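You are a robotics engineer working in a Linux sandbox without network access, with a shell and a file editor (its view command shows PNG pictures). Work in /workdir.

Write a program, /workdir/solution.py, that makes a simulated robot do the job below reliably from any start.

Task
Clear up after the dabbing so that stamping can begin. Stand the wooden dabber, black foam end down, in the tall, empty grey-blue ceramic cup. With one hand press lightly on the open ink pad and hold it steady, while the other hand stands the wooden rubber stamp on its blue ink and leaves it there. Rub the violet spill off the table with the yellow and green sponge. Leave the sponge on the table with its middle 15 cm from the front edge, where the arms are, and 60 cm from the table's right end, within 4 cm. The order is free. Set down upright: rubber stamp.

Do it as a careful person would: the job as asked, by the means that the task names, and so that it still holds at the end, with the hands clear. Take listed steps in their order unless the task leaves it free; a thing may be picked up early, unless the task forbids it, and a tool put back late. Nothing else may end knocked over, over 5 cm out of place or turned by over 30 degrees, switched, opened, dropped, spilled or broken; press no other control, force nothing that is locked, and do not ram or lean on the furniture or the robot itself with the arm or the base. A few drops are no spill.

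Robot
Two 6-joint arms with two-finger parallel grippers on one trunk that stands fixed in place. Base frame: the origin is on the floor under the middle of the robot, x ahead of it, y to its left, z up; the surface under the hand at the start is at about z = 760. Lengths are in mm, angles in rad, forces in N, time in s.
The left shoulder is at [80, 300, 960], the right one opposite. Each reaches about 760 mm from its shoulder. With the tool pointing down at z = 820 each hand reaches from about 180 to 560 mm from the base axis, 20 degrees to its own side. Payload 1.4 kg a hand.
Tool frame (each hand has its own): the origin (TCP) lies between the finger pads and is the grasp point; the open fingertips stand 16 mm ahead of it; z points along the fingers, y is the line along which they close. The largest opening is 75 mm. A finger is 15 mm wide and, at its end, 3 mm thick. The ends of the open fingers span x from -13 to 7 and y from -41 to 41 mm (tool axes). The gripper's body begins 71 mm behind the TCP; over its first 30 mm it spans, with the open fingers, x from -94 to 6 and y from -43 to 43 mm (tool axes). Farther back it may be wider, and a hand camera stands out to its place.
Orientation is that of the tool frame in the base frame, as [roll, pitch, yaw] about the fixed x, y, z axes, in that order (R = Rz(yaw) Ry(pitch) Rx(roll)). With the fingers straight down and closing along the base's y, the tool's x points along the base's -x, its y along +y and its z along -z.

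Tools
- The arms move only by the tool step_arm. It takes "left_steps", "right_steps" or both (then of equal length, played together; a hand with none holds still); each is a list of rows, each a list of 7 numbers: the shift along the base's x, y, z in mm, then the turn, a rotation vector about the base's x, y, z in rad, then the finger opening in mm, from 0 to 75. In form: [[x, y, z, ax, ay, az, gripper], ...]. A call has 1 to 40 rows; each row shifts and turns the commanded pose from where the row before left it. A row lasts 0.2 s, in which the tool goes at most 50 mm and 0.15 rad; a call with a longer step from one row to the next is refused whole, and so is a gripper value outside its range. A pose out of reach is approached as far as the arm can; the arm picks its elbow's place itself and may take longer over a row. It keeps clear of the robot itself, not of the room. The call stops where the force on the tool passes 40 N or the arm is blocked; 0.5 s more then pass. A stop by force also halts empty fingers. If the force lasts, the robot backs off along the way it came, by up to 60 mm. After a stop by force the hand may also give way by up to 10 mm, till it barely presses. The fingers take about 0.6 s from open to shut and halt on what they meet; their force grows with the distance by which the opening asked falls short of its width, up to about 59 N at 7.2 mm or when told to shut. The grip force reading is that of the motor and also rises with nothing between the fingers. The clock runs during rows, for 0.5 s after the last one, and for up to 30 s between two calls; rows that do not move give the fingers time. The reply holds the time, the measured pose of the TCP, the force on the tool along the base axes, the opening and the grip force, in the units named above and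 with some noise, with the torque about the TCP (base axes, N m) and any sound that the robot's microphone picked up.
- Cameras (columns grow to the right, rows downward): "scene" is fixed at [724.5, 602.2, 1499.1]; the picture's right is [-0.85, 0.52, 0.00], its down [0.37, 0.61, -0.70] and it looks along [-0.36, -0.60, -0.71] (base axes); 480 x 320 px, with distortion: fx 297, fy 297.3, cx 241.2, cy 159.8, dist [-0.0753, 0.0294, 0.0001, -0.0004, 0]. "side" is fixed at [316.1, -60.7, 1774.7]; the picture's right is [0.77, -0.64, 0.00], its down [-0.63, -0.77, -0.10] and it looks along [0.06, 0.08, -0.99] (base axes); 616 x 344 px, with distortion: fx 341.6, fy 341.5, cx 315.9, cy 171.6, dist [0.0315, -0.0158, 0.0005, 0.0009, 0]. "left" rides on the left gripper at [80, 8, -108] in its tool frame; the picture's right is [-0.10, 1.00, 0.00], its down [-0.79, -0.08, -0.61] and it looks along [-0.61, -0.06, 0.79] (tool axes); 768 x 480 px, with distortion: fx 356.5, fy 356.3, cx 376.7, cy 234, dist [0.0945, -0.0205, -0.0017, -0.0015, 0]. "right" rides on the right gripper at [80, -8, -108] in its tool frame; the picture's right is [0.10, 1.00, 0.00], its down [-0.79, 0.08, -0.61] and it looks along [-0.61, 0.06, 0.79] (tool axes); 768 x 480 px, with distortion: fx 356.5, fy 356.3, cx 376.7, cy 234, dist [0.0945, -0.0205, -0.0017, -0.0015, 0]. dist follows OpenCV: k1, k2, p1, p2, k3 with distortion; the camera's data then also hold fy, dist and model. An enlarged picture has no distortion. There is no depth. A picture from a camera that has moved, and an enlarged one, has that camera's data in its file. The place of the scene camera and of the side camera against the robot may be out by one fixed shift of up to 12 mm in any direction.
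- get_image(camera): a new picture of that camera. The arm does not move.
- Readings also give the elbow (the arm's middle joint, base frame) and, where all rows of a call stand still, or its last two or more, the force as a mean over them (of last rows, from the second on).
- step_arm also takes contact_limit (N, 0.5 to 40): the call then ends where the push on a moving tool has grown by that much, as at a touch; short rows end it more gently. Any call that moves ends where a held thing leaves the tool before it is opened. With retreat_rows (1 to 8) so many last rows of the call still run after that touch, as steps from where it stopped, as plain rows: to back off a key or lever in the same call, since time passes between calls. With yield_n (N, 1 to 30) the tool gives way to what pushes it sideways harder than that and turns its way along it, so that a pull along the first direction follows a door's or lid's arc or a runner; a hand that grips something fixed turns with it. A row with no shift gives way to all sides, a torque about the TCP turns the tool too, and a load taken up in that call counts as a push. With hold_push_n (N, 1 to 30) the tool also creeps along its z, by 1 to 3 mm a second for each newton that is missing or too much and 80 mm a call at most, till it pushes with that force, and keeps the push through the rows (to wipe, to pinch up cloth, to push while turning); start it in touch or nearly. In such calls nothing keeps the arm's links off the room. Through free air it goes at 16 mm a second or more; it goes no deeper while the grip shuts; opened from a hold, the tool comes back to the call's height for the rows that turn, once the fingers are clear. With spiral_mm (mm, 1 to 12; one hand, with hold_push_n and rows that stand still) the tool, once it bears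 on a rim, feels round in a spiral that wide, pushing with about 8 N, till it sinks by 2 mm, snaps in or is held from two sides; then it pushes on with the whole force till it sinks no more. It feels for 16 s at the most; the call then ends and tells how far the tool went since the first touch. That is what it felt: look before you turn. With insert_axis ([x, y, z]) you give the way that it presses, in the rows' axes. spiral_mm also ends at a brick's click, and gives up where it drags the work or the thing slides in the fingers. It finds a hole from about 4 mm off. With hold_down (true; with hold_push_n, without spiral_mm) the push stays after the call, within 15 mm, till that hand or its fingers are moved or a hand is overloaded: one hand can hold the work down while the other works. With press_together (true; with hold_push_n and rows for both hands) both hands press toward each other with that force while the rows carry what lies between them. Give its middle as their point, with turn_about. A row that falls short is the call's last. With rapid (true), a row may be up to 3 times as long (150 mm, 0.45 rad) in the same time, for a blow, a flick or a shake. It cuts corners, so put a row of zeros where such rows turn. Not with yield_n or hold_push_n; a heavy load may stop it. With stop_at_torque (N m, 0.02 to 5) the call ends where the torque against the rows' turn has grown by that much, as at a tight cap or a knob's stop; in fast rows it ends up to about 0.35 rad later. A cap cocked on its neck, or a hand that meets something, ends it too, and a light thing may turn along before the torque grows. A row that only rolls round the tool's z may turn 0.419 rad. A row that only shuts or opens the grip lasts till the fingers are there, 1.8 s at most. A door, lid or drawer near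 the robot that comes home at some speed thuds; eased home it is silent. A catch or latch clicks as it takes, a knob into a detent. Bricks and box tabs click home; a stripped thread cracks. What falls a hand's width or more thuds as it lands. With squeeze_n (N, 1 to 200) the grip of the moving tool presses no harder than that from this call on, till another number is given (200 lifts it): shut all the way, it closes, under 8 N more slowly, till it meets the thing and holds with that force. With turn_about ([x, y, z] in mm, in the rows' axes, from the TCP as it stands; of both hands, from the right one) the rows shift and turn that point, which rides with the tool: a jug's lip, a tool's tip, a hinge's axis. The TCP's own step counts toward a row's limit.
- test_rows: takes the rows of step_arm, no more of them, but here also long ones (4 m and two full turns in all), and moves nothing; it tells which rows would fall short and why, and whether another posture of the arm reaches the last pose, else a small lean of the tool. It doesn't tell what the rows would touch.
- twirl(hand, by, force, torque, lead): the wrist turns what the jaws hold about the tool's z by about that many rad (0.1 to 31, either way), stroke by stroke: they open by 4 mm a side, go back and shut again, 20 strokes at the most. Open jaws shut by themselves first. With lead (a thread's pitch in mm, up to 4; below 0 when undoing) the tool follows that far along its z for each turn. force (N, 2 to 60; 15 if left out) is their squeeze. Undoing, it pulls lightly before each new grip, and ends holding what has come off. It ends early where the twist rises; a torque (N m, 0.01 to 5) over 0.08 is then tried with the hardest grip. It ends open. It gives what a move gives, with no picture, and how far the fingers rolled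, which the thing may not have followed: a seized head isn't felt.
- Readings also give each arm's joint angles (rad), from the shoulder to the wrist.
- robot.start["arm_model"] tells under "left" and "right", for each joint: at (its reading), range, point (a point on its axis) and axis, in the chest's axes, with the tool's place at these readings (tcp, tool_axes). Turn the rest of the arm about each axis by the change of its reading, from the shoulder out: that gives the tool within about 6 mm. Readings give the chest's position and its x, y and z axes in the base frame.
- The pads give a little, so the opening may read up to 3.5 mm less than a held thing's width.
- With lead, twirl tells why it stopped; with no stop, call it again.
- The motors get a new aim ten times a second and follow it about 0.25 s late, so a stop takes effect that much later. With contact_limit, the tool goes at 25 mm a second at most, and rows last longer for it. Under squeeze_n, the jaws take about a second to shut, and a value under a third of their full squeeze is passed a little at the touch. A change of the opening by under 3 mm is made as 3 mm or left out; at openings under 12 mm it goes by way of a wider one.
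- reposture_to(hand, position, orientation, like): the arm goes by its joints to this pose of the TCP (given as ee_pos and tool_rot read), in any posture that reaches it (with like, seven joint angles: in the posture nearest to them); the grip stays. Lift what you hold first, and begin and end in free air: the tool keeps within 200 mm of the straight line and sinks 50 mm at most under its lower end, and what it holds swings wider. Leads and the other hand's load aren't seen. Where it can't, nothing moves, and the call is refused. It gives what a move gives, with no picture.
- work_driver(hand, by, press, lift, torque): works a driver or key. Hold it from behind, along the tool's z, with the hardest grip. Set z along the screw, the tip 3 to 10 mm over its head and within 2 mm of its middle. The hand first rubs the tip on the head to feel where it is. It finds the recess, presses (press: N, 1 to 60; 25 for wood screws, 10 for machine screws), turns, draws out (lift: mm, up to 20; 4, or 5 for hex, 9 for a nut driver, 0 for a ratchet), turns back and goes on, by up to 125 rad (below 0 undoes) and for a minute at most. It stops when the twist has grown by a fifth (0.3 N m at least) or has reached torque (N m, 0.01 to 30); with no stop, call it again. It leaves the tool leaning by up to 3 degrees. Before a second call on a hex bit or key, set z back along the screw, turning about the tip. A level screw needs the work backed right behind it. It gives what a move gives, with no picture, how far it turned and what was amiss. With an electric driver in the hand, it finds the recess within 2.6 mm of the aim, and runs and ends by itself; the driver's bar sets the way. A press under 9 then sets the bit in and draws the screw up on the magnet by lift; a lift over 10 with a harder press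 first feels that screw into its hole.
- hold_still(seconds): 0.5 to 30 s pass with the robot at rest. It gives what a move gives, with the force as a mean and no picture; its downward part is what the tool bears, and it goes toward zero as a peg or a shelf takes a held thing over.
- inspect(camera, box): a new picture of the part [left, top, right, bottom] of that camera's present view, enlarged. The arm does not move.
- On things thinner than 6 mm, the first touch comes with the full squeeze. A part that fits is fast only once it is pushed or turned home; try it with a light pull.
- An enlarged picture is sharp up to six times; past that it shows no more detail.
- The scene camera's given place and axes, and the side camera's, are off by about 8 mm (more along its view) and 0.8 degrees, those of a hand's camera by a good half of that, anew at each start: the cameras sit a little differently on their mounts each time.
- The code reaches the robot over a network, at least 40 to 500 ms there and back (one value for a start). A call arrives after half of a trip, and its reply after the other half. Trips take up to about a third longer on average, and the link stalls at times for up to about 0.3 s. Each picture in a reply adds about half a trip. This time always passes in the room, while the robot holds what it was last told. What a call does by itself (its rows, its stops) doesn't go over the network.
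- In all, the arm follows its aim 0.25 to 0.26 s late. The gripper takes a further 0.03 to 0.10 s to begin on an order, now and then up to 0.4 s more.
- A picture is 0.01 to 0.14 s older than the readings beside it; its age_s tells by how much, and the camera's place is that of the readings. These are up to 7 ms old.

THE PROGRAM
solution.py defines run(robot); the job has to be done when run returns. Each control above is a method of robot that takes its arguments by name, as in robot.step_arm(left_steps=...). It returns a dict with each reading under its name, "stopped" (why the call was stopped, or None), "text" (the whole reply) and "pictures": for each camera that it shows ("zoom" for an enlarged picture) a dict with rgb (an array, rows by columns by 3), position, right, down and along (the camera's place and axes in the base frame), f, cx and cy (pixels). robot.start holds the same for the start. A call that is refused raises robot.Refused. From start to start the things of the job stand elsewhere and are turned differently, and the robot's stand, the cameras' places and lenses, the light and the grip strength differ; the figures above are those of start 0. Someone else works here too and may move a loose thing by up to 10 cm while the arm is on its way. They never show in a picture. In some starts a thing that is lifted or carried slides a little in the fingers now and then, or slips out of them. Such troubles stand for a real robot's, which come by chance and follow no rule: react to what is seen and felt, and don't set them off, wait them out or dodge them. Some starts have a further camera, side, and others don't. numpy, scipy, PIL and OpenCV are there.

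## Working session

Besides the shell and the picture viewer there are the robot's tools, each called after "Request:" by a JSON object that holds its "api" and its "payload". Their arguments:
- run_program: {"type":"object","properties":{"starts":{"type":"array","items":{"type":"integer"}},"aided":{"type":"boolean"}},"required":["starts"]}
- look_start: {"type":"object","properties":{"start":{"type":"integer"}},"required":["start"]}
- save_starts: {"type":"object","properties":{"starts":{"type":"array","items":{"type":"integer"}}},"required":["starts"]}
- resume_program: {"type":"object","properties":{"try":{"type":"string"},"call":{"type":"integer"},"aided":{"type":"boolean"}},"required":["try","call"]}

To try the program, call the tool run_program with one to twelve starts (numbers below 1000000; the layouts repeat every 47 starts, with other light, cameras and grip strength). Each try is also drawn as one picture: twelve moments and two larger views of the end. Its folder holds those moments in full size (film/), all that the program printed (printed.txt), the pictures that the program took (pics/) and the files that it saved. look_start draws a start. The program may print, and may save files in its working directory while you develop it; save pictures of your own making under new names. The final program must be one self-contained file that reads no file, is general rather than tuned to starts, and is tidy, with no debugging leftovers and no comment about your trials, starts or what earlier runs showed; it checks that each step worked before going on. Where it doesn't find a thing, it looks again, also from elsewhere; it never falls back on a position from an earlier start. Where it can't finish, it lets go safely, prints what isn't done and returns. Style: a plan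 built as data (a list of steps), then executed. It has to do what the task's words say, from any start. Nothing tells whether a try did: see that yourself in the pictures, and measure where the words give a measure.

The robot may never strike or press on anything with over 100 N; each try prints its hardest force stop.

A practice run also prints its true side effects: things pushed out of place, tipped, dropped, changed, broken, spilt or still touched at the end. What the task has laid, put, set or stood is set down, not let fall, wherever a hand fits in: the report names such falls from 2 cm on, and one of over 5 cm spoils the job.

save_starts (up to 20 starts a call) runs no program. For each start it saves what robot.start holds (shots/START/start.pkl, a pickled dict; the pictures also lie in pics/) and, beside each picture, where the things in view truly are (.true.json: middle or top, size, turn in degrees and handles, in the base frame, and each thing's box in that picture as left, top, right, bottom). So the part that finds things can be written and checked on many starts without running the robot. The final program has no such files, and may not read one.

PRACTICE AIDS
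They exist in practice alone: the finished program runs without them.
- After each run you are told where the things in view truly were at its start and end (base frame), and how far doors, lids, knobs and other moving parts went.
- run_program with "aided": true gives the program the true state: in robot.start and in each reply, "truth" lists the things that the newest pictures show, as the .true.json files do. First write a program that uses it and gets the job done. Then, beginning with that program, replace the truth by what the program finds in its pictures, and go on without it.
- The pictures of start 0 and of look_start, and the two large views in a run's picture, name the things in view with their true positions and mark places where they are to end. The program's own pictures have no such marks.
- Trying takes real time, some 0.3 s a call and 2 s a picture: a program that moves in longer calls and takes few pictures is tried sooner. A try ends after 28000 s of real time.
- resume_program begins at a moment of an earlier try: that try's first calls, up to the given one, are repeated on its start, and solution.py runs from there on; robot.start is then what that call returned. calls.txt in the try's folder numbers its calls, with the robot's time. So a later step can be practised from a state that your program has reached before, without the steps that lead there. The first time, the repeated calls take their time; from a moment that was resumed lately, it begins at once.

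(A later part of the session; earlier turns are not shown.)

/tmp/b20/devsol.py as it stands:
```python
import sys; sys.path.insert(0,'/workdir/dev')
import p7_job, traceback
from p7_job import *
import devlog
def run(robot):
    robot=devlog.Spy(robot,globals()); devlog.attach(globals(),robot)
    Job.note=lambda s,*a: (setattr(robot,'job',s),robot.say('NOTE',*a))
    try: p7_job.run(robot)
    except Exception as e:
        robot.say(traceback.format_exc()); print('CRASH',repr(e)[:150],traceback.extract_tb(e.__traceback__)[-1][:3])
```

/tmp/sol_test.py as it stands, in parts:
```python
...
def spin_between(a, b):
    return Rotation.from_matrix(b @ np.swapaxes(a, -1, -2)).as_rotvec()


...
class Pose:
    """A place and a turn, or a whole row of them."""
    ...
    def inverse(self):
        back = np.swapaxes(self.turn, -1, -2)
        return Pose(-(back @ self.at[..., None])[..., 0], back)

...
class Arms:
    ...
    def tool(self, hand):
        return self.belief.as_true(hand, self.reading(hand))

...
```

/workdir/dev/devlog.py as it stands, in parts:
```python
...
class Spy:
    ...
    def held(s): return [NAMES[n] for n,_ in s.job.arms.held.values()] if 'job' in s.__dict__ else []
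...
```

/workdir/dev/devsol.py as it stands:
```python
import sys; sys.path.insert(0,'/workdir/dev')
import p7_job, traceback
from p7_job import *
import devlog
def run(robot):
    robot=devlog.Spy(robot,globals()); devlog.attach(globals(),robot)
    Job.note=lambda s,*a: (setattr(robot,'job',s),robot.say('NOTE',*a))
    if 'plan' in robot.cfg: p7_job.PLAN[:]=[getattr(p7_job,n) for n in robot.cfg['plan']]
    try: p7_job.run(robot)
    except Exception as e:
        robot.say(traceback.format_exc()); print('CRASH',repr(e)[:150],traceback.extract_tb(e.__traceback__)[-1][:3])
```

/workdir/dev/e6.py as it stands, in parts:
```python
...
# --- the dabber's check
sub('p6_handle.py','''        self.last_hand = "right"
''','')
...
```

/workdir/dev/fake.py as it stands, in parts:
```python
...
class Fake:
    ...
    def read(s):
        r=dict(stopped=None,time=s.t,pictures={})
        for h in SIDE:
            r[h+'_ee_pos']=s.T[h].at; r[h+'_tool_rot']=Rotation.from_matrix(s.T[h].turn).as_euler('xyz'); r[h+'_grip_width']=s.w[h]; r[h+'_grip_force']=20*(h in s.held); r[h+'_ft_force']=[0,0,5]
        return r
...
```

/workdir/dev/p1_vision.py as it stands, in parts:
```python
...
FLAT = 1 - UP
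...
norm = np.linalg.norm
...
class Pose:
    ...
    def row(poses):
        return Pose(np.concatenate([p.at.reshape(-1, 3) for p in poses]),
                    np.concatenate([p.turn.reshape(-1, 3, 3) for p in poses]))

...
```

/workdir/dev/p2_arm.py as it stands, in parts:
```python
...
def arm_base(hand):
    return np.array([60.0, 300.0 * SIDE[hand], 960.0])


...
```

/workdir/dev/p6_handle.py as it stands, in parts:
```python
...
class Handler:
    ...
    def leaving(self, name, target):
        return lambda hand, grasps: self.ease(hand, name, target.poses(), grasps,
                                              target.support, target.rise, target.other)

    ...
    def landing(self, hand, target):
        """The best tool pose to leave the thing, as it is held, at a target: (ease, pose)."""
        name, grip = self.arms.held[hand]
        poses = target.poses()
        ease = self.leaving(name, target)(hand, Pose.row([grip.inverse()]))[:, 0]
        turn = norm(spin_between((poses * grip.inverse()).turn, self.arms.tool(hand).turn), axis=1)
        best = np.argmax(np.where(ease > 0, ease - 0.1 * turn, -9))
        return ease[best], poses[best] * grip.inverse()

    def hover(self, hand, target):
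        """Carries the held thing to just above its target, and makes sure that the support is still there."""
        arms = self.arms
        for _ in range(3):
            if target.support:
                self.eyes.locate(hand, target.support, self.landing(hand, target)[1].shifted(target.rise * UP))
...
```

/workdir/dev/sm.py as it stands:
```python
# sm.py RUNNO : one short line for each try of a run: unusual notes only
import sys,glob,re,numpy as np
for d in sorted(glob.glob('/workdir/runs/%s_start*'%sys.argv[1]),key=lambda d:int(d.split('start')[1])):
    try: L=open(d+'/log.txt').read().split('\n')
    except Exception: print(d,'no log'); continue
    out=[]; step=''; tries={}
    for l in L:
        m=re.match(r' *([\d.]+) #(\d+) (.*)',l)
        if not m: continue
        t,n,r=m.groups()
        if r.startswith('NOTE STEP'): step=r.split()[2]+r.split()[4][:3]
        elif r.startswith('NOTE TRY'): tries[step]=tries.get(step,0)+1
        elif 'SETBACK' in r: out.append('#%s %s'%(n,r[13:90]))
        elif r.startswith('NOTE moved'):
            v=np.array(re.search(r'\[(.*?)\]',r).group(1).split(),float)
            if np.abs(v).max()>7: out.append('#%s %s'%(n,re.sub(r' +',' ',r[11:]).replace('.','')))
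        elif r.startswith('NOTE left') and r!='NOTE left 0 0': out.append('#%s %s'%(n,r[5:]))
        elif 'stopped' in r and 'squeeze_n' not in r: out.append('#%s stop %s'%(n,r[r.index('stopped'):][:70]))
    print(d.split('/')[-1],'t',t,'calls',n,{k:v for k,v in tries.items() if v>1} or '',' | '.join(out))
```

Request:
{"api": "resume_program", "payload": {"try": "037_start300048", "call": 206, "aided": true}}

```text
start 300048: the program ran to its end; ended at 368 s after 17 calls; force stops 0; side effects: none; picture: runs/040_start300048/film.png
truly, at the start (base frame, mm): varnish dabber middle [439.0, 257.0, 810.0], turned -12.0 degrees; brush pot middle [576.0, -99.0, 807.0], turned 2.0 degrees; rubber stamp middle [593.0, 351.0, 799.0], turned 142.0 degrees; ink pad middle [640.0, 63.0, 768.0], turned 167.0 degrees; ink pad top [648.0, 98.0, 774.0], turned 167.0 degrees; sponge middle [442.0, -217.0, 776.0]; craft table top [738.0, -50.0, 760.0], turned -90.0 degrees; paint rag middle [687.0, -466.0, 761.0], its own corners [[606.0, -399.0, 761.0], [625.0, -546.0, 763.0], [767.0, -531.0, 767.0], [754.0, -386.0, 762.0]], 100% lying open; yellow wide brush middle [710.0, 409.0, 765.0], turned 3.0 degrees; turntable plate middle [750.0, 280.0, 801.0], turned to -0.0 degrees (shut 0.0, open 360.0); paint palette middle [744.0, -247.0, 765.0], turned -89.0 degrees; painting turntable middle [750.0, 280.0, 776.0], turned -90.0 degrees; old silver disc middle [690.0, 530.0, 761.0], turned -78.0 degrees; yellow wide brush bristles middle [803.0, 414.0, 766.0], turned to 0.3 degrees (shut 0.0, open 65.0); rinse jar middle [820.0, -415.0, 805.0], turned -90.0 degrees
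truly, at the end (base frame, mm): varnish dabber middle [583.0, -95.0, 816.0], turned -10.0 degrees; brush pot middle [577.0, -100.0, 807.0], turned 2.0 degrees; rubber stamp middle [648.0, 98.0, 813.0], turned 168.0 degrees; ink pad middle [641.0, 64.0, 768.0], turned 167.0 degrees; ink pad top [649.0, 99.0, 774.0], turned 167.0 degrees; sponge middle [490.0, -263.0, 776.0]; craft table top [738.0, -50.0, 760.0], turned -90.0 degrees; paint palette middle [744.0, -247.0, 765.0], turned -89.0 degrees; paint rag middle [687.0, -466.0, 761.0], its own corners [[606.0, -399.0, 761.0], [625.0, -546.0, 763.0], [767.0, -531.0, 767.0], [754.0, -386.0, 762.0]], 100% lying open; half-painted disc middle [796.0, -69.0, 761.0], turned 12.0 degrees; rinse jar middle [820.0, -415.0, 805.0], turned -90.0 degrees; brown flat brush middle [840.0, -92.0, 765.0], turned 121.0 degrees; brown flat brush bristles middle [795.0, -18.0, 766.0], turned to 0.2 degrees (shut 0.0, open 65.0)
truly, parts that move: turntable plate turns from 0 (shut) to 360 (open) degrees: -0 at the start, -0 to -0 on the way, -0 at the end; yellow wide brush bristles turns from 0 (shut) to 65 (open) degrees: 0.3 at the start, 0.3 to 0.3 on the way, 0.3 at the end; brown flat brush bristles turns from 0 (shut) to 65 (open) degrees: 0.2 at the start, 0.2 to 0.2 on the way, 0.2 at the end
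start [ 493.3 -257.2  788.9] [3.09 0.27 1.83] 25.9 15.8 {'centre': [493.0, -262.0, 778.0]}
up [ 492.9 -257.2  788.8] [3.1  0.27 1.83] 25.9 15.7 {'centre': [493.0, -261.0, 778.0]}
up [ 492.7 -257.5  790. ] [3.1  0.27 1.83] 25.9 15.3 {'centre': [493.0, -262.0, 778.0]}
up [ 492.3 -257.6  790.9] [3.1  0.27 1.84] 25.9 15.7 {'centre': [493.0, -262.0, 778.0]}
up [ 492.1 -257.3  792.5] [3.1  0.27 1.83] 25.9 15.5 {'centre': [492.0, -262.0, 779.0]}
up [ 491.1 -257.7  793.5] [3.11 0.27 1.84] 25.7 15.5 {'centre': [492.0, -262.0, 779.0]}
held [ 491.1 -257.7  793.5] [3.11 0.27 1.84] 25.7 15.5 {'centre': [492.0, -262.0, 779.0]}
open [ 490.1 -258.2  793.8] [3.11 0.27 1.84] 74.9 0.0 {'centre': [490.0, -263.0, 776.0]}
rise [ 485.4 -258.4  797.9] [3.13 0.26 1.84] 74.9 0.0 {'centre': [490.0, -263.0, 776.0]}
rise [ 486.8 -258.5  807.3] [3.13 0.27 1.84] 74.9 0.0 {'centre': [490.0, -263.0, 776.0]}
rise [ 486.4 -258.9  817. ] [3.13 0.27 1.84] 74.9 0.1 {'centre': [490.0, -263.0, 776.0]}
rise [ 486.7 -259.1  826.7] [3.13 0.27 1.84] 74.9 0.1 {'centre': [490.0, -263.0, 776.0]}
```

```bash
cd /workdir/dev; python3 - <<'EOF'
s=open('p6_handle.py').read()
old='''        """The best tool pose to leave the thing, as it is held, at a target: (ease, pose)."""
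        name, grip = self.arms.held[hand]
        poses = target.poses()
        ease = self.leaving(name, target)(hand, Pose.row([grip.inverse()]))[:, 0]
        turn = norm(spin_between((poses * grip.inverse()).turn, self.arms.tool(hand).turn), axis=1)
        best = np.argmax(np.where(ease > 0, ease - 0.1 * turn, -9))
        return ease[best], poses[best] * grip.inverse()
'''
new='''        """The best tool pose to leave the thing, as it is held, at a target: (ease, pose).

        A hand drifts toward its shoulder as it rises, and must not press a finger into the sponge's side by that.
        """
        name, grip = self.arms.held[hand]
        tools = target.poses() * grip.inverse()
        ease = self.leaving(name, target)(hand, Pose.row([grip.inverse()]))[:, 0]
        turn = norm(spin_between(tools.turn, self.arms.tool(hand).turn), axis=1)
        outward = (tools.at - arm_base(hand)) * FLAT
        sideways = np.abs((tools.turn[..., 1] * outward).sum(1)) / norm(outward, axis=1)
        best = np.argmax(np.where(ease > 0, ease - 0.1 * turn - 0.7 * sideways * (name == "sponge"), -9))
        return ease[best], tools[best]
'''
assert old in s
open('p6_handle.py','w').write(s.replace(old,new))
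EOF
grep -n "def arm_base" -A4 p2_arm.py; time ./fk 2>&1 | tail -5; cp devsol.py ../solution.py; cat cfg.txt
```

```text
22:def arm_base(hand):
23-    return np.array([60.0, 300.0 * SIDE[hand], 960.0])
24-
25-
26-def joints_for(hand, tools):
47 of 47
dict()
real	1m54.615s
user	3m42.190s
sys	0m2.341s
```

Request:
{"api": "run_program", "payload": {"starts": [300048,300060,300061,300062,300063,300064,300065,300066,300067,300068,300069,300070], "aided": true}}

```text
start 300048: the program ran to its end; ended at 371 s after 212 calls; force stops 0; side effects: none; picture: runs/041_start300048/film.png
truly, at the start (base frame, mm): varnish dabber middle [439.0, 257.0, 810.0], turned -12.0 degrees; brush pot middle [576.0, -99.0, 807.0], turned 2.0 degrees; rubber stamp middle [593.0, 351.0, 799.0], turned 142.0 degrees; ink pad middle [640.0, 63.0, 768.0], turned 167.0 degrees; ink pad top [648.0, 98.0, 774.0], turned 167.0 degrees; sponge middle [442.0, -217.0, 776.0]; craft table top [738.0, -50.0, 760.0], turned -90.0 degrees; paint rag middle [687.0, -466.0, 761.0], its own corners [[606.0, -399.0, 761.0], [625.0, -546.0, 763.0], [767.0, -531.0, 767.0], [754.0, -386.0, 762.0]], 100% lying open; yellow wide brush middle [710.0, 409.0, 765.0], turned 3.0 degrees; turntable plate middle [750.0, 280.0, 801.0], turned to -0.0 degrees (shut 0.0, open 360.0); paint palette middle [744.0, -247.0, 765.0], turned -89.0 degrees; painting turntable middle [750.0, 280.0, 776.0], turned -90.0 degrees; old silver disc middle [690.0, 530.0, 761.0], turned -78.0 degrees; yellow wide brush bristles middle [803.0, 414.0, 766.0], turned to 0.3 degrees (shut 0.0, open 65.0); rinse jar middle [820.0, -415.0, 805.0], turned -90.0 degrees
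truly, at the end (base frame, mm): varnish dabber middle [581.0, -107.0, 816.0], turned -50.0 degrees; brush pot middle [576.0, -101.0, 807.0], turned 1.0 degrees; rubber stamp middle [648.0, 99.0, 813.0], turned 169.0 degrees; ink pad middle [642.0, 64.0, 768.0], turned 167.0 degrees; ink pad top [650.0, 99.0, 774.0], turned 167.0 degrees; sponge middle [501.0, -260.0, 776.0]; craft table top [738.0, -50.0, 760.0], turned -90.0 degrees
truly, parts that move: turntable plate turns from 0 (shut) to 360 (open) degrees: -0 at the start, -0 to -0 on the way, -0 at the end; yellow wide brush bristles turns from 0 (shut) to 65 (open) degrees: 0.3 at the start, 0.3 to 0.3 on the way, 0.3 at the end; brown flat brush bristles turns from 0 (shut) to 65 (open) degrees: 0.2 at the start, 0.2 to 0.2 on the way, 0.2 at the end; red liner brush bristles turns from 0 (shut) to 65 (open) degrees: 0.8 at the start, 0.8 to 0.8 on the way, 0.8 at the end

start 300060: the program ran to its end; ended at 326 s after 200 calls; force stops 0; side effects: none; picture: runs/041_start300060/film.png
truly, at the start (base frame, mm): varnish dabber middle [487.0, 25.0, 810.0], turned 165.0 degrees; brush pot middle [610.0, -8.0, 807.0], turned 140.0 degrees; rubber stamp middle [462.0, 368.0, 799.0], turned -63.0 degrees; ink pad middle [703.0, 116.0, 768.0], turned -93.0 degrees; ink pad top [667.0, 118.0, 774.0], turned -93.0 degrees; sponge middle [465.0, -198.0, 776.0]; craft table top [738.0, -50.0, 760.0], turned -90.0 degrees; yellow wide brush middle [710.0, 409.0, 765.0], turned 3.0 degrees; paint rag middle [687.0, -466.0, 761.0], its own corners [[606.0, -399.0, 761.0], [625.0, -546.0, 763.0], [767.0, -531.0, 767.0], [754.0, -386.0, 762.0]], 100% lying open; turntable plate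 middle [750.0, 280.0, 801.0], turned to -0.0 degrees (shut 0.0, open 360.0); paint palette middle [744.0, -247.0, 765.0], turned -89.0 degrees; painting turntable middle [750.0, 280.0, 776.0], turned -90.0 degrees; old silver disc middle [690.0, 530.0, 761.0], turned -78.0 degrees; yellow wide brush bristles middle [803.0, 414.0, 766.0], turned to 0.3 degrees (shut 0.0, open 65.0); rinse jar middle [820.0, -415.0, 805.0], turned -90.0 degrees
truly, at the end (base frame, mm): varnish dabber middle [622.0, -7.0, 816.0], turned 171.0 degrees; brush pot middle [610.0, -9.0, 807.0], turned 139.0 degrees; rubber stamp middle [673.0, 120.0, 813.0], turned -92.0 degrees; ink pad middle [704.0, 116.0, 768.0], turned -93.0 degrees; ink pad top [668.0, 118.0, 774.0], turned -93.0 degrees; sponge middle [489.0, -260.0, 776.0]; craft table top [738.0, -50.0, 760.0], turned -90.0 degrees
truly, parts that move: turntable plate turns from 0 (shut) to 360 (open) degrees: -0 at the start, -0 to -0 on the way, -0 at the end; yellow wide brush bristles turns from 0 (shut) to 65 (open) degrees: 0.3 at the start, 0.3 to 0.3 on the way, 0.3 at the end; brown flat brush bristles turns from 0 (shut) to 65 (open) degrees: 0.2 at the start, 0.2 to 0.2 on the way, 0.2 at the end; red liner brush bristles turns from 0 (shut) to 65 (open) degrees: 0.8 at the start, 0.8 to 0.8 on the way, 0.8 at the end

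start 300061: the program ran to its end; ended at 289 s after 198 calls; force stops 0; side effects: none; picture: runs/041_start300061/film.png
truly, at the start (base frame, mm): varnish dabber middle [378.0, 102.0, 810.0], turned 57.0 degrees; brush pot middle [641.0, -17.0, 807.0], turned -136.0 degrees; rubber stamp middle [624.0, 291.0, 799.0], turned 84.0 degrees; ink pad middle [594.0, 148.0, 768.0], turned -4.0 degrees; ink pad top [591.0, 112.0, 774.0], turned -4.0 degrees; sponge middle [397.0, -197.0, 776.0]; craft table top [738.0, -50.0, 760.0], turned -90.0 degrees; paint rag middle [687.0, -466.0, 761.0], its own corners [[606.0, -399.0, 761.0], [625.0, -546.0, 763.0], [767.0, -531.0, 767.0], [754.0, -386.0, 762.0]], 100% lying open; yellow wide brush middle [710.0, 409.0, 765.0], turned 3.0 degrees; turntable plate middle [750.0, 280.0, 801.0], turned to -0.0 degrees (shut 0.0, open 360.0); paint palette middle [744.0, -247.0, 765.0], turned -89.0 degrees; painting turntable middle [750.0, 280.0, 776.0], turned -90.0 degrees; old silver disc middle [690.0, 530.0, 761.0], turned -78.0 degrees; yellow wide brush bristles middle [803.0, 414.0, 766.0], turned to 0.3 degrees (shut 0.0, open 65.0); rinse jar middle [820.0, -415.0, 805.0], turned -90.0 degrees
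truly, at the end (base frame, mm): varnish dabber middle [654.0, -28.0, 816.0], turned 111.0 degrees; brush pot middle [643.0, -19.0, 807.0], turned -139.0 degrees; rubber stamp middle [593.0, 108.0, 813.0], turned -2.0 degrees; ink pad middle [595.0, 147.0, 768.0], turned -4.0 degrees; ink pad top [592.0, 112.0, 774.0], turned -4.0 degrees; sponge middle [495.0, -255.0, 776.0]; craft table top [738.0, -50.0, 760.0], turned -90.0 degrees
truly, parts that move: turntable plate turns from 0 (shut) to 360 (open) degrees: -0 at the start, -0 to -0 on the way, -0 at the end; yellow wide brush bristles turns from 0 (shut) to 65 (open) degrees: 0.3 at the start, 0.3 to 0.3 on the way, 0.3 at the end; brown flat brush bristles turns from 0 (shut) to 65 (open) degrees: 0.2 at the start, 0.2 to 0.2 on the way, 0.2 at the end; red liner brush bristles turns from 0 (shut) to 65 (open) degrees: 0.8 at the start, 0.8 to 0.8 on the way, 0.8 at the end

start 300062: the program ran to its end; ended at 291 s after 176 calls; force stops 0; side effects: none; picture: runs/041_start300062/film.png
truly, at the start (base frame, mm): varnish dabber middle [332.0, 147.0, 810.0], turned -88.0 degrees; brush pot middle [512.0, 25.0, 807.0], turned -44.0 degrees; rubber stamp middle [535.0, 397.0, 799.0], turned 112.0 degrees; ink pad middle [541.0, 222.0, 768.0], turned 98.0 degrees; ink pad top [577.0, 227.0, 774.0], turned 98.0 degrees; sponge middle [351.0, -249.0, 776.0]; craft table top [688.0, 0.0, 760.0], turned -90.0 degrees; paint rag middle [637.0, -416.0, 761.0], its own corners [[556.0, -349.0, 761.0], [575.0, -496.0, 763.0], [717.0, -481.0, 767.0], [704.0, -336.0, 762.0]], 100% lying open; turntable plate middle [700.0, 330.0, 801.0], turned to -0.0 degrees (shut 0.0, open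 360.0); painting turntable middle [700.0, 330.0, 776.0], turned -90.0 degrees; yellow wide brush middle [660.0, 459.0, 765.0], turned 3.0 degrees; paint palette middle [694.0, -197.0, 765.0], turned -89.0 degrees; rinse jar middle [770.0, -365.0, 805.0], turned -90.0 degrees; old silver disc middle [640.0, 580.0, 761.0], turned -78.0 degrees; yellow wide brush bristles middle [753.0, 464.0, 766.0], turned to 0.3 degrees (shut 0.0, open 65.0); bouquet disc middle [790.0, 135.0, 761.0], turned -90.0 degrees
truly, at the end (base frame, mm): varnish dabber middle [513.0, 24.0, 816.0], turned -117.0 degrees; brush pot middle [512.0, 25.0, 807.0], turned -44.0 degrees; rubber stamp middle [579.0, 233.0, 813.0], turned 99.0 degrees; ink pad middle [542.0, 224.0, 768.0], turned 98.0 degrees; ink pad top [578.0, 229.0, 774.0], turned 98.0 degrees; sponge middle [445.0, -198.0, 776.0]; craft table top [688.0, 0.0, 760.0], turned -90.0 degrees; paint rag middle [637.0, -416.0, 761.0], its own corners [[556.0, -349.0, 761.0], [575.0, -496.0, 763.0], [717.0, -481.0, 767.0], [704.0, -336.0, 762.0]], 100% lying open
truly, parts that move: turntable plate turns from 0 (shut) to 360 (open) degrees: -0 at the start, -0 to -0 on the way, -0 at the end; yellow wide brush bristles turns from 0 (shut) to 65 (open) degrees: 0.3 at the start, 0.3 to 0.3 on the way, 0.3 at the end; brown flat brush bristles turns from 0 (shut) to 65 (open) degrees: 0.2 at the start, 0.2 to 0.2 on the way, 0.2 at the end; red liner brush bristles turns from 0 (shut) to 65 (open) degrees: 0.8 at the start, 0.8 to 0.8 on the way, 0.8 at the end

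start 300063: the program ran to its end; ended at 287 s after 194 calls; force stops 0; side effects: none; picture: runs/041_start300063/film.png
truly, at the start (base frame, mm): varnish dabber middle [384.0, 114.0, 810.0], turned 58.0 degrees; brush pot middle [555.0, -190.0, 807.0], turned 6.0 degrees; rubber stamp middle [501.0, 318.0, 799.0], turned -70.0 degrees; ink pad middle [570.0, 58.0, 768.0], turned -51.0 degrees; ink pad top [542.0, 35.0, 774.0], turned -51.0 degrees; sponge middle [403.0, -298.0, 776.0]; craft table top [738.0, -100.0, 760.0], turned -90.0 degrees; yellow wide brush middle [710.0, 359.0, 765.0], turned 3.0 degrees; paint palette middle [744.0, -297.0, 765.0], turned -89.0 degrees; turntable plate middle [750.0, 230.0, 801.0], turned to -0.0 degrees (shut 0.0, open 360.0); painting turntable middle [750.0, 230.0, 776.0], turned -90.0 degrees; paint rag middle [687.0, -516.0, 761.0], its own corners [[606.0, -449.0, 761.0], [625.0, -596.0, 763.0], [767.0, -581.0, 767.0], [754.0, -436.0, 762.0]], 100% lying open; sanding block middle [700.0, 610.0, 775.0], turned -5.0 degrees
truly, at the end (base frame, mm): varnish dabber middle [553.0, -190.0, 816.0], turned 54.0 degrees; brush pot middle [555.0, -190.0, 807.0], turned 6.0 degrees; rubber stamp middle [555.0, 126.0, 813.0], turned 127.0 degrees; ink pad middle [573.0, 151.0, 768.0], turned -51.0 degrees; ink pad top [545.0, 128.0, 774.0], turned -51.0 degrees; sponge middle [496.0, -306.0, 776.0]; craft table top [738.0, -100.0, 760.0], turned -90.0 degrees
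truly, parts that move: turntable plate turns from 0 (shut) to 360 (open) degrees: -0 at the start, -0 to -0 on the way, -0 at the end; brown flat brush bristles turns from 0 (shut) to 65 (open) degrees: 0.2 at the start, 0.2 to 0.2 on the way, 0.2 at the end; yellow wide brush bristles turns from 0 (shut) to 65 (open) degrees: 0.3 at the start, 0.3 to 0.3 on the way, 0.3 at the end

start 300064: the program ran to its end; ended at 328 s after 204 calls; force stops 0; side effects: none; picture: runs/041_start300064/film.png
truly, at the start (base frame, mm): varnish dabber middle [353.0, 165.0, 810.0], turned -140.0 degrees; brush pot middle [562.0, -10.0, 807.0], turned -74.0 degrees; rubber stamp middle [465.0, 244.0, 799.0], turned 31.0 degrees; ink pad middle [650.0, 169.0, 768.0], turned -139.0 degrees; ink pad top [626.0, 196.0, 774.0], turned -139.0 degrees; sponge middle [422.0, -226.0, 776.0]; craft table top [738.0, 0.0, 760.0], turned -90.0 degrees; paint rag middle [687.0, -416.0, 761.0], its own corners [[606.0, -349.0, 761.0], [625.0, -496.0, 763.0], [767.0, -481.0, 767.0], [754.0, -336.0, 762.0]], 100% lying open; turntable plate middle [750.0, 330.0, 801.0], turned to -0.0 degrees (shut 0.0, open 360.0); painting turntable middle [750.0, 330.0, 776.0], turned -90.0 degrees; yellow wide brush middle [710.0, 459.0, 765.0], turned 3.0 degrees; paint palette middle [744.0, -197.0, 765.0], turned -89.0 degrees; old silver disc middle [690.0, 580.0, 761.0], turned -78.0 degrees; rinse jar middle [820.0, -365.0, 805.0], turned -90.0 degrees
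truly, at the end (base frame, mm): varnish dabber middle [570.0, -1.0, 816.0], turned 179.0 degrees; brush pot middle [564.0, -8.0, 807.0], turned -77.0 degrees; rubber stamp middle [628.0, 192.0, 813.0], turned 40.0 degrees; ink pad middle [651.0, 170.0, 768.0], turned -139.0 degrees; ink pad top [627.0, 197.0, 774.0], turned -139.0 degrees; sponge middle [501.0, -204.0, 776.0]; craft table top [738.0, 0.0, 760.0], turned -90.0 degrees
truly, parts that move: turntable plate turns from 0 (shut) to 360 (open) degrees: -0 at the start, -0 to -0 on the way, -0 at the end; brown flat brush bristles turns from 0 (shut) to 65 (open) degrees: 0.2 at the start, 0.2 to 0.2 on the way, 0.2 at the end; yellow wide brush bristles turns from 0 (shut) to 65 (open) degrees: 0.3 at the start, 0.3 to 0.3 on the way, 0.3 at the end

start 300065: the program ran to its end; ended at 329 s after 193 calls; force stops 0; side effects: none; picture: runs/041_start300065/film.png
truly, at the start (base frame, mm): varnish dabber middle [451.0, 175.0, 810.0], turned -103.0 degrees; brush pot middle [581.0, -140.0, 807.0], turned 14.0 degrees; rubber stamp middle [431.0, 89.0, 799.0], turned 54.0 degrees; ink pad middle [689.0, 37.0, 768.0], turned -61.0 degrees; ink pad top [657.0, 20.0, 774.0], turned -61.0 degrees; sponge middle [394.0, -267.0, 776.0]; craft table top [738.0, -100.0, 760.0], turned -90.0 degrees; yellow wide brush middle [710.0, 359.0, 765.0], turned 3.0 degrees; paint palette middle [744.0, -297.0, 765.0], turned -89.0 degrees; turntable plate middle [750.0, 230.0, 801.0], turned to -0.0 degrees (shut 0.0, open 360.0); painting turntable middle [750.0, 230.0, 776.0], turned -90.0 degrees; paint rag middle [687.0, -516.0, 761.0], its own corners [[606.0, -449.0, 761.0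], [625.0, -596.0, 763.0], [767.0, -581.0, 767.0], [754.0, -436.0, 762.0]], 100% lying open; yellow wide brush bristles middle [803.0, 364.0, 766.0], turned to 0.3 degrees (shut 0.0, open 65.0); sanding block middle [700.0, 610.0, 775.0], turned -5.0 degrees
truly, at the end (base frame, mm): varnish dabber middle [585.0, -139.0, 816.0], turned -103.0 degrees; brush pot middle [581.0, -140.0, 807.0], turned 14.0 degrees; rubber stamp middle [656.0, 21.0, 813.0], turned 119.0 degrees; ink pad middle [692.0, 36.0, 768.0], turned -60.0 degrees; ink pad top [661.0, 18.0, 774.0], turned -60.0 degrees; sponge middle [488.0, -308.0, 776.0]; craft table top [738.0, -100.0, 760.0], turned -90.0 degrees
truly, parts that move: turntable plate turns from 0 (shut) to 360 (open) degrees: -0 at the start, -0 to -0 on the way, -0 at the end; yellow wide brush bristles turns from 0 (shut) to 65 (open) degrees: 0.3 at the start, 0.3 to 0.3 on the way, 0.3 at the end; brown flat brush bristles turns from 0 (shut) to 65 (open) degrees: 0.2 at the start, 0.2 to 0.2 on the way, 0.2 at the end; red liner brush bristles turns from 0 (shut) to 65 (open) degrees: 0.8 at the start, 0.8 to 0.8 on the way, 0.8 at the end

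start 300066: the program ran to its end; ended at 347 s after 205 calls; force stops 0; side effects: none; picture: runs/041_start300066/film.png
truly, at the start (base frame, mm): varnish dabber middle [455.0, 115.0, 810.0], turned 61.0 degrees; brush pot middle [666.0, -85.0, 807.0], turned 39.0 degrees; rubber stamp middle [634.0, 291.0, 799.0], turned 77.0 degrees; ink pad middle [689.0, 78.0, 768.0], turned 104.0 degrees; ink pad top [724.0, 87.0, 774.0], turned 104.0 degrees; sponge middle [579.0, -205.0, 776.0]; craft table top [788.0, -100.0, 760.0], turned -90.0 degrees; yellow wide brush middle [760.0, 359.0, 765.0], turned 3.0 degrees; old silver disc middle [740.0, 480.0, 761.0], turned -78.0 degrees; paint palette middle [794.0, -297.0, 765.0], turned -89.0 degrees; turntable plate middle [800.0, 230.0, 801.0], turned to -0.0 degrees (shut 0.0, open 360.0); paint rag middle [737.0, -516.0, 761.0], its own corners [[656.0, -449.0, 761.0], [675.0, -596.0, 763.0], [817.0, -581.0, 767.0], [804.0, -436.0, 762.0]], 100% lying open; painting turntable middle [800.0, 230.0, 776.0], turned -90.0 degrees
truly, at the end (base frame, mm): varnish dabber middle [680.0, -78.0, 816.0], turned 11.0 degrees; brush pot middle [668.0, -84.0, 807.0], turned 41.0 degrees; rubber stamp middle [727.0, 83.0, 813.0], turned 102.0 degrees; ink pad middle [691.0, 79.0, 768.0], turned 104.0 degrees; ink pad top [726.0, 87.0, 774.0], turned 104.0 degrees; sponge middle [546.0, -305.0, 776.0]; craft table top [788.0, -100.0, 760.0], turned -90.0 degrees
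truly, parts that move: turntable plate turns from 0 (shut) to 360 (open) degrees: -0 at the start, -0 to -0 on the way, -0 at the end; brown flat brush bristles turns from 0 (shut) to 65 (open) degrees: 0.2 at the start, 0.2 to 0.2 on the way, 0.2 at the end; blue round brush bristles turns from 0 (shut) to 65 (open) degrees: 0.3 at the start, 0.3 to 0.3 on the way, 0.3 at the end; yellow wide brush bristles turns from 0 (shut) to 65 (open) degrees: 0.3 at the start, 0.3 to 0.3 on the way, 0.3 at the end; red liner brush bristles turns from 0 (shut) to 65 (open) degrees: 0.8 at the start, 0.8 to 0.8 on the way, 0.8 at the end

start 300067: the program ran to its end; ended at 352 s after 198 calls; force stops 0; side effects: none; picture: runs/041_start300067/film.png
truly, at the start (base frame, mm): varnish dabber middle [433.0, 71.0, 810.0], turned 2.0 degrees; brush pot middle [727.0, -80.0, 807.0], turned 164.0 degrees; rubber stamp middle [537.0, 332.0, 799.0], turned 123.0 degrees; ink pad middle [625.0, 91.0, 768.0], turned -29.0 degrees; ink pad top [608.0, 59.0, 774.0], turned -29.0 degrees; sponge middle [431.0, -243.0, 776.0]; craft table top [788.0, -50.0, 760.0], turned -90.0 degrees; paint rag middle [737.0, -466.0, 761.0], its own corners [[656.0, -399.0, 761.0], [675.0, -546.0, 763.0], [817.0, -531.0, 767.0], [804.0, -386.0, 762.0]], 100% lying open; yellow wide brush middle [760.0, 409.0, 765.0], turned 3.0 degrees; turntable plate middle [800.0, 280.0, 801.0], turned to -0.0 degrees (shut 0.0, open 360.0); paint palette middle [794.0, -247.0, 765.0], turned -89.0 degrees; painting turntable middle [800.0, 280.0, 776.0], turned -90.0 degrees; old silver disc middle [740.0, 530.0, 761.0], turned -78.0 degrees
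truly, at the end (base frame, mm): varnish dabber middle [742.0, -75.0, 816.0], turned 4.0 degrees; brush pot middle [732.0, -78.0, 807.0], turned 164.0 degrees; rubber stamp middle [613.0, 64.0, 813.0], turned -28.0 degrees; ink pad middle [627.0, 92.0, 768.0], turned -29.0 degrees; ink pad top [610.0, 61.0, 774.0], turned -29.0 degrees; sponge middle [545.0, -258.0, 776.0]; craft table top [788.0, -50.0, 760.0], turned -90.0 degrees
truly, parts that move: turntable plate turns from 0 (shut) to 360 (open) degrees: -0 at the start, -0 to -0 on the way, -0 at the end; brown flat brush bristles turns from 0 (shut) to 65 (open) degrees: 0.2 at the start, 0.2 to 0.2 on the way, 0.2 at the end; blue round brush bristles turns from 0 (shut) to 65 (open) degrees: 0.3 at the start, 0.3 to 0.3 on the way, 0.3 at the end; yellow wide brush bristles turns from 0 (shut) to 65 (open) degrees: 0.3 at the start, 0.3 to 0.3 on the way, 0.3 at the end

start 300068: the program ran to its end; ended at 279 s after 184 calls; force stops 0; side effects: none; picture: runs/041_start300068/film.png
truly, at the start (base frame, mm): varnish dabber middle [332.0, 70.0, 810.0], turned 87.0 degrees; brush pot middle [559.0, -28.0, 807.0], turned 84.0 degrees; rubber stamp middle [366.0, 334.0, 799.0], turned 176.0 degrees; ink pad middle [531.0, 134.0, 768.0], turned -154.0 degrees; ink pad top [515.0, 167.0, 774.0], turned -154.0 degrees; sponge middle [458.0, -302.0, 776.0]; craft table top [688.0, -50.0, 760.0], turned -90.0 degrees; yellow wide brush middle [660.0, 409.0, 765.0], turned 3.0 degrees; turntable plate middle [700.0, 280.0, 801.0], turned to -0.0 degrees (shut 0.0, open 360.0); paint rag middle [637.0, -466.0, 761.0], its own corners [[556.0, -399.0, 761.0], [575.0, -546.0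, 763.0], [717.0, -531.0, 767.0], [704.0, -386.0, 762.0]], 100% lying open; painting turntable middle [700.0, 280.0, 776.0], turned -90.0 degrees; paint palette middle [694.0, -247.0, 765.0], turned -89.0 degrees; old silver disc middle [640.0, 530.0, 761.0], turned -78.0 degrees; yellow wide brush bristles middle [753.0, 414.0, 766.0], turned to 0.3 degrees (shut 0.0, open 65.0); rinse jar middle [770.0, -415.0, 805.0], turned -90.0 degrees; half-painted disc middle [746.0, -69.0, 761.0], turned 12.0 degrees
truly, at the end (base frame, mm): varnish dabber middle [564.0, -25.0, 816.0], turned 79.0 degrees; brush pot middle [559.0, -28.0, 807.0], turned 84.0 degrees; rubber stamp middle [524.0, 171.0, 813.0], turned 24.0 degrees; ink pad middle [534.0, 137.0, 768.0], turned -153.0 degrees; ink pad top [518.0, 170.0, 774.0], turned -153.0 degrees; sponge middle [445.0, -257.0, 776.0]; craft table top [688.0, -50.0, 760.0], turned -90.0 degrees; paint rag middle [637.0, -466.0, 761.0], its own corners [[556.0, -399.0, 761.0], [575.0, -546.0, 763.0], [717.0, -531.0, 767.0], [704.0, -386.0, 762.0]], 100% lying open
truly, parts that move: turntable plate turns from 0 (shut) to 360 (open) degrees: -0 at the start, -0 to -0 on the way, -0 at the end; yellow wide brush bristles turns from 0 (shut) to 65 (open) degrees: 0.3 at the start, 0.3 to 0.3 on the way, 0.3 at the end; brown flat brush bristles turns from 0 (shut) to 65 (open) degrees: 0.2 at the start, 0.2 to 0.2 on the way, 0.2 at the end; blue round brush bristles turns from 0 (shut) to 65 (open) degrees: 0.3 at the start, 0.3 to 0.3 on the way, 0.3 at the end

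start 300069: the program ran to its end; ended at 276 s after 195 calls; force stops 0; side effects: none; picture: runs/041_start300069/film.png
truly, at the start (base frame, mm): varnish dabber middle [529.0, 24.0, 810.0], turned -106.0 degrees; brush pot middle [585.0, -103.0, 807.0], turned 83.0 degrees; rubber stamp middle [584.0, 277.0, 799.0], turned 87.0 degrees; ink pad middle [675.0, 119.0, 768.0], turned 95.0 degrees; ink pad top [711.0, 122.0, 774.0], turned 95.0 degrees; sponge middle [511.0, -234.0, 776.0]; craft table top [738.0, -50.0, 760.0], turned -90.0 degrees; yellow wide brush middle [710.0, 409.0, 765.0], turned 3.0 degrees; paint rag middle [687.0, -466.0, 761.0], its own corners [[606.0, -399.0, 761.0], [625.0, -546.0, 763.0], [767.0, -531.0, 767.0], [754.0, -386.0, 762.0]], 100% lying open; turntable plate middle [750.0, 280.0, 801.0], turned to -0.0 degrees (shut 0.0, open 360.0); paint palette middle [744.0, -247.0, 765.0], turned -89.0 degrees; painting turntable middle [750.0, 280.0, 776.0], turned -90.0 degrees; old silver disc middle [690.0, 530.0, 761.0], turned -78.0 degrees; yellow wide brush bristles middle [803.0, 414.0, 766.0], turned to 0.3 degrees (shut 0.0, open 65.0); rinse jar middle [820.0, -415.0, 805.0], turned -90.0 degrees
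truly, at the end (base frame, mm): varnish dabber middle [589.0, -98.0, 816.0], turned -105.0 degrees; brush pot middle [584.0, -102.0, 807.0], turned 82.0 degrees; rubber stamp middle [719.0, 122.0, 813.0], turned 94.0 degrees; ink pad middle [677.0, 120.0, 768.0], turned 95.0 degrees; ink pad top [712.0, 123.0, 774.0], turned 95.0 degrees; sponge middle [496.0, -258.0, 776.0]; craft table top [738.0, -50.0, 760.0], turned -90.0 degrees
truly, parts that move: turntable plate turns from 0 (shut) to 360 (open) degrees: -0 at the start, -0 to -0 on the way, -0 at the end; yellow wide brush bristles turns from 0 (shut) to 65 (open) degrees: 0.3 at the start, 0.3 to 0.3 on the way, 0.3 at the end; brown flat brush bristles turns from 0 (shut) to 65 (open) degrees: 0.2 at the start, 0.2 to 0.2 on the way, 0.2 at the end; blue round brush bristles turns from 0 (shut) to 65 (open) degrees: 0.3 at the start, 0.3 to 0.3 on the way, 0.3 at the end; red liner brush bristles turns from 0 (shut) to 65 (open) degrees: 0.8 at the start, 0.8 to 0.8 on the way, 0.8 at the end

start 300070: the program ran to its end; ended at 338 s after 194 calls; force stops 0; side effects: stamp tipped; picture: runs/041_start300070/film.png
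truly, at the start (base frame, mm): varnish dabber middle [460.0, -3.0, 810.0], turned 116.0 degrees; brush pot middle [510.0, -134.0, 807.0], turned 7.0 degrees; rubber stamp middle [443.0, 300.0, 799.0], turned 125.0 degrees; ink pad middle [591.0, 44.0, 768.0], turned -39.0 degrees; ink pad top [568.0, 16.0, 774.0], turned -39.0 degrees; sponge middle [327.0, -246.0, 776.0]; craft table top [688.0, -100.0, 760.0], turned -90.0 degrees; yellow wide brush middle [660.0, 359.0, 765.0], turned 3.0 degrees; paint palette middle [694.0, -297.0, 765.0], turned -89.0 degrees; turntable plate middle [700.0, 230.0, 801.0], turned to -0.0 degrees (shut 0.0, open 360.0); old silver disc middle [640.0, 480.0, 761.0], turned -78.0 degrees; painting turntable middle [700.0, 230.0, 776.0], turned -90.0 degrees; paint rag middle [637.0, -516.0, 761.0], its own corners [[556.0, -449.0, 761.0], [575.0, -596.0, 763.0], [717.0, -581.0, 767.0], [704.0, -436.0, 762.0]], 100% lying open; yellow wide brush bristles middle [753.0, 364.0, 766.0], turned to 0.3 degrees (shut 0.0, open 65.0); half-painted disc middle [746.0, -119.0, 761.0], turned 12.0 degrees; rinse jar middle [770.0, -465.0, 805.0], turned -90.0 degrees
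truly, at the end (base frame, mm): varnish dabber middle [510.0, -133.0, 816.0], turned 110.0 degrees; brush pot middle [510.0, -134.0, 807.0], turned 7.0 degrees; rubber stamp middle [586.0, 11.0, 790.0], turned 70.0 degrees; ink pad middle [590.0, 44.0, 768.0], turned -39.0 degrees; ink pad top [567.0, 16.0, 774.0], turned -39.0 degrees; sponge middle [442.0, -309.0, 776.0]; craft table top [688.0, -100.0, 760.0], turned -90.0 degrees; yellow wide brush middle [660.0, 359.0, 765.0], turned 3.0 degrees; old silver disc middle [640.0, 480.0, 761.0], turned -78.0 degrees
truly, parts that move: turntable plate turns from 0 (shut) to 360 (open) degrees: -0 at the start, -0 to -0 on the way, -0 at the end; yellow wide brush bristles turns from 0 (shut) to 65 (open) degrees: 0.3 at the start, 0.3 to 0.3 on the way, 0.3 at the end; brown flat brush bristles turns from 0 (shut) to 65 (open) degrees: 0.2 at the start, 0.2 to 0.2 on the way, 0.2 at the end
stand the stamp on the held pad: the stamp is out of reach
stand the stamp on the held pad: the stamp is out of reach
stand the stamp on the held pad: the stamp is out of reach
stand the stamp on the held pad: the stamp is out of reach
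not done: stand the stamp on the held pad
```

```bash
cd /workdir/dev; python3 sm.py 041; grep -n "STEP\|SETBACK" ../runs/041_start300070/log.txt | cut -c1-200; 
```

```text
041_start300048 t 370.6 calls 212  #133 sponge [20 -7 -1] to [ 518 -270 776] tilt None
041_start300060 t 326.2 calls 200  
041_start300061 t 288.7 calls 198  
041_start300062 t 291.3 calls 176  
041_start300063 t 286.9 calls 194  #156 ink pad [ 0 62 0] to [570 120 768] tilt 0 | #158 ink pad [ 0 23 0] to [570 150 768] tilt 0
041_start300064 t 328.2 calls 204  
041_start300065 t 329.3 calls 193  
041_start300066 t 347.2 calls 205  
041_start300067 t 352.2 calls 198  
041_start300068 t 278.6 calls 184  
041_start300069 t 275.8 calls 195  
041_start300070 t 337.5 calls 194 {'standsta': 5} #171 rubber stamp [ 22 5 -13] to [573 14 809] tilt 52 | #173 rubber stamp [ 18 -6 -20] to [588 11 790] tilt 90 | #183 Setback('the stamp is out of reach') | #185 Setback('the stamp is out of reach') | #187 Setback('the stamp is out of reach') | #189 Setback('the stamp is out of reach')
1:   0.0 #0 NOTE STEP find the things
23:   7.5 #15 NOTE STEP stand the dabber in the cup
70:  59.3 #43 NOTE STEP measure the table's right front corner
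87:  71.4 #50 NOTE STEP rub the spill off
186: 226.2 #137 NOTE STEP stand the stamp on the held pad
265: 318.4 #183 NOTE SETBACK Setback('the stamp is out of reach')
277: 318.4 #185 NOTE SETBACK Setback('the stamp is out of reach')
289: 318.4 #187 NOTE SETBACK Setback('the stamp is out of reach')
301: 318.4 #189 NOTE SETBACK Setback('the stamp is out of reach')
310: 318.4 #191 NOTE STEP leave the sponge at its place
```

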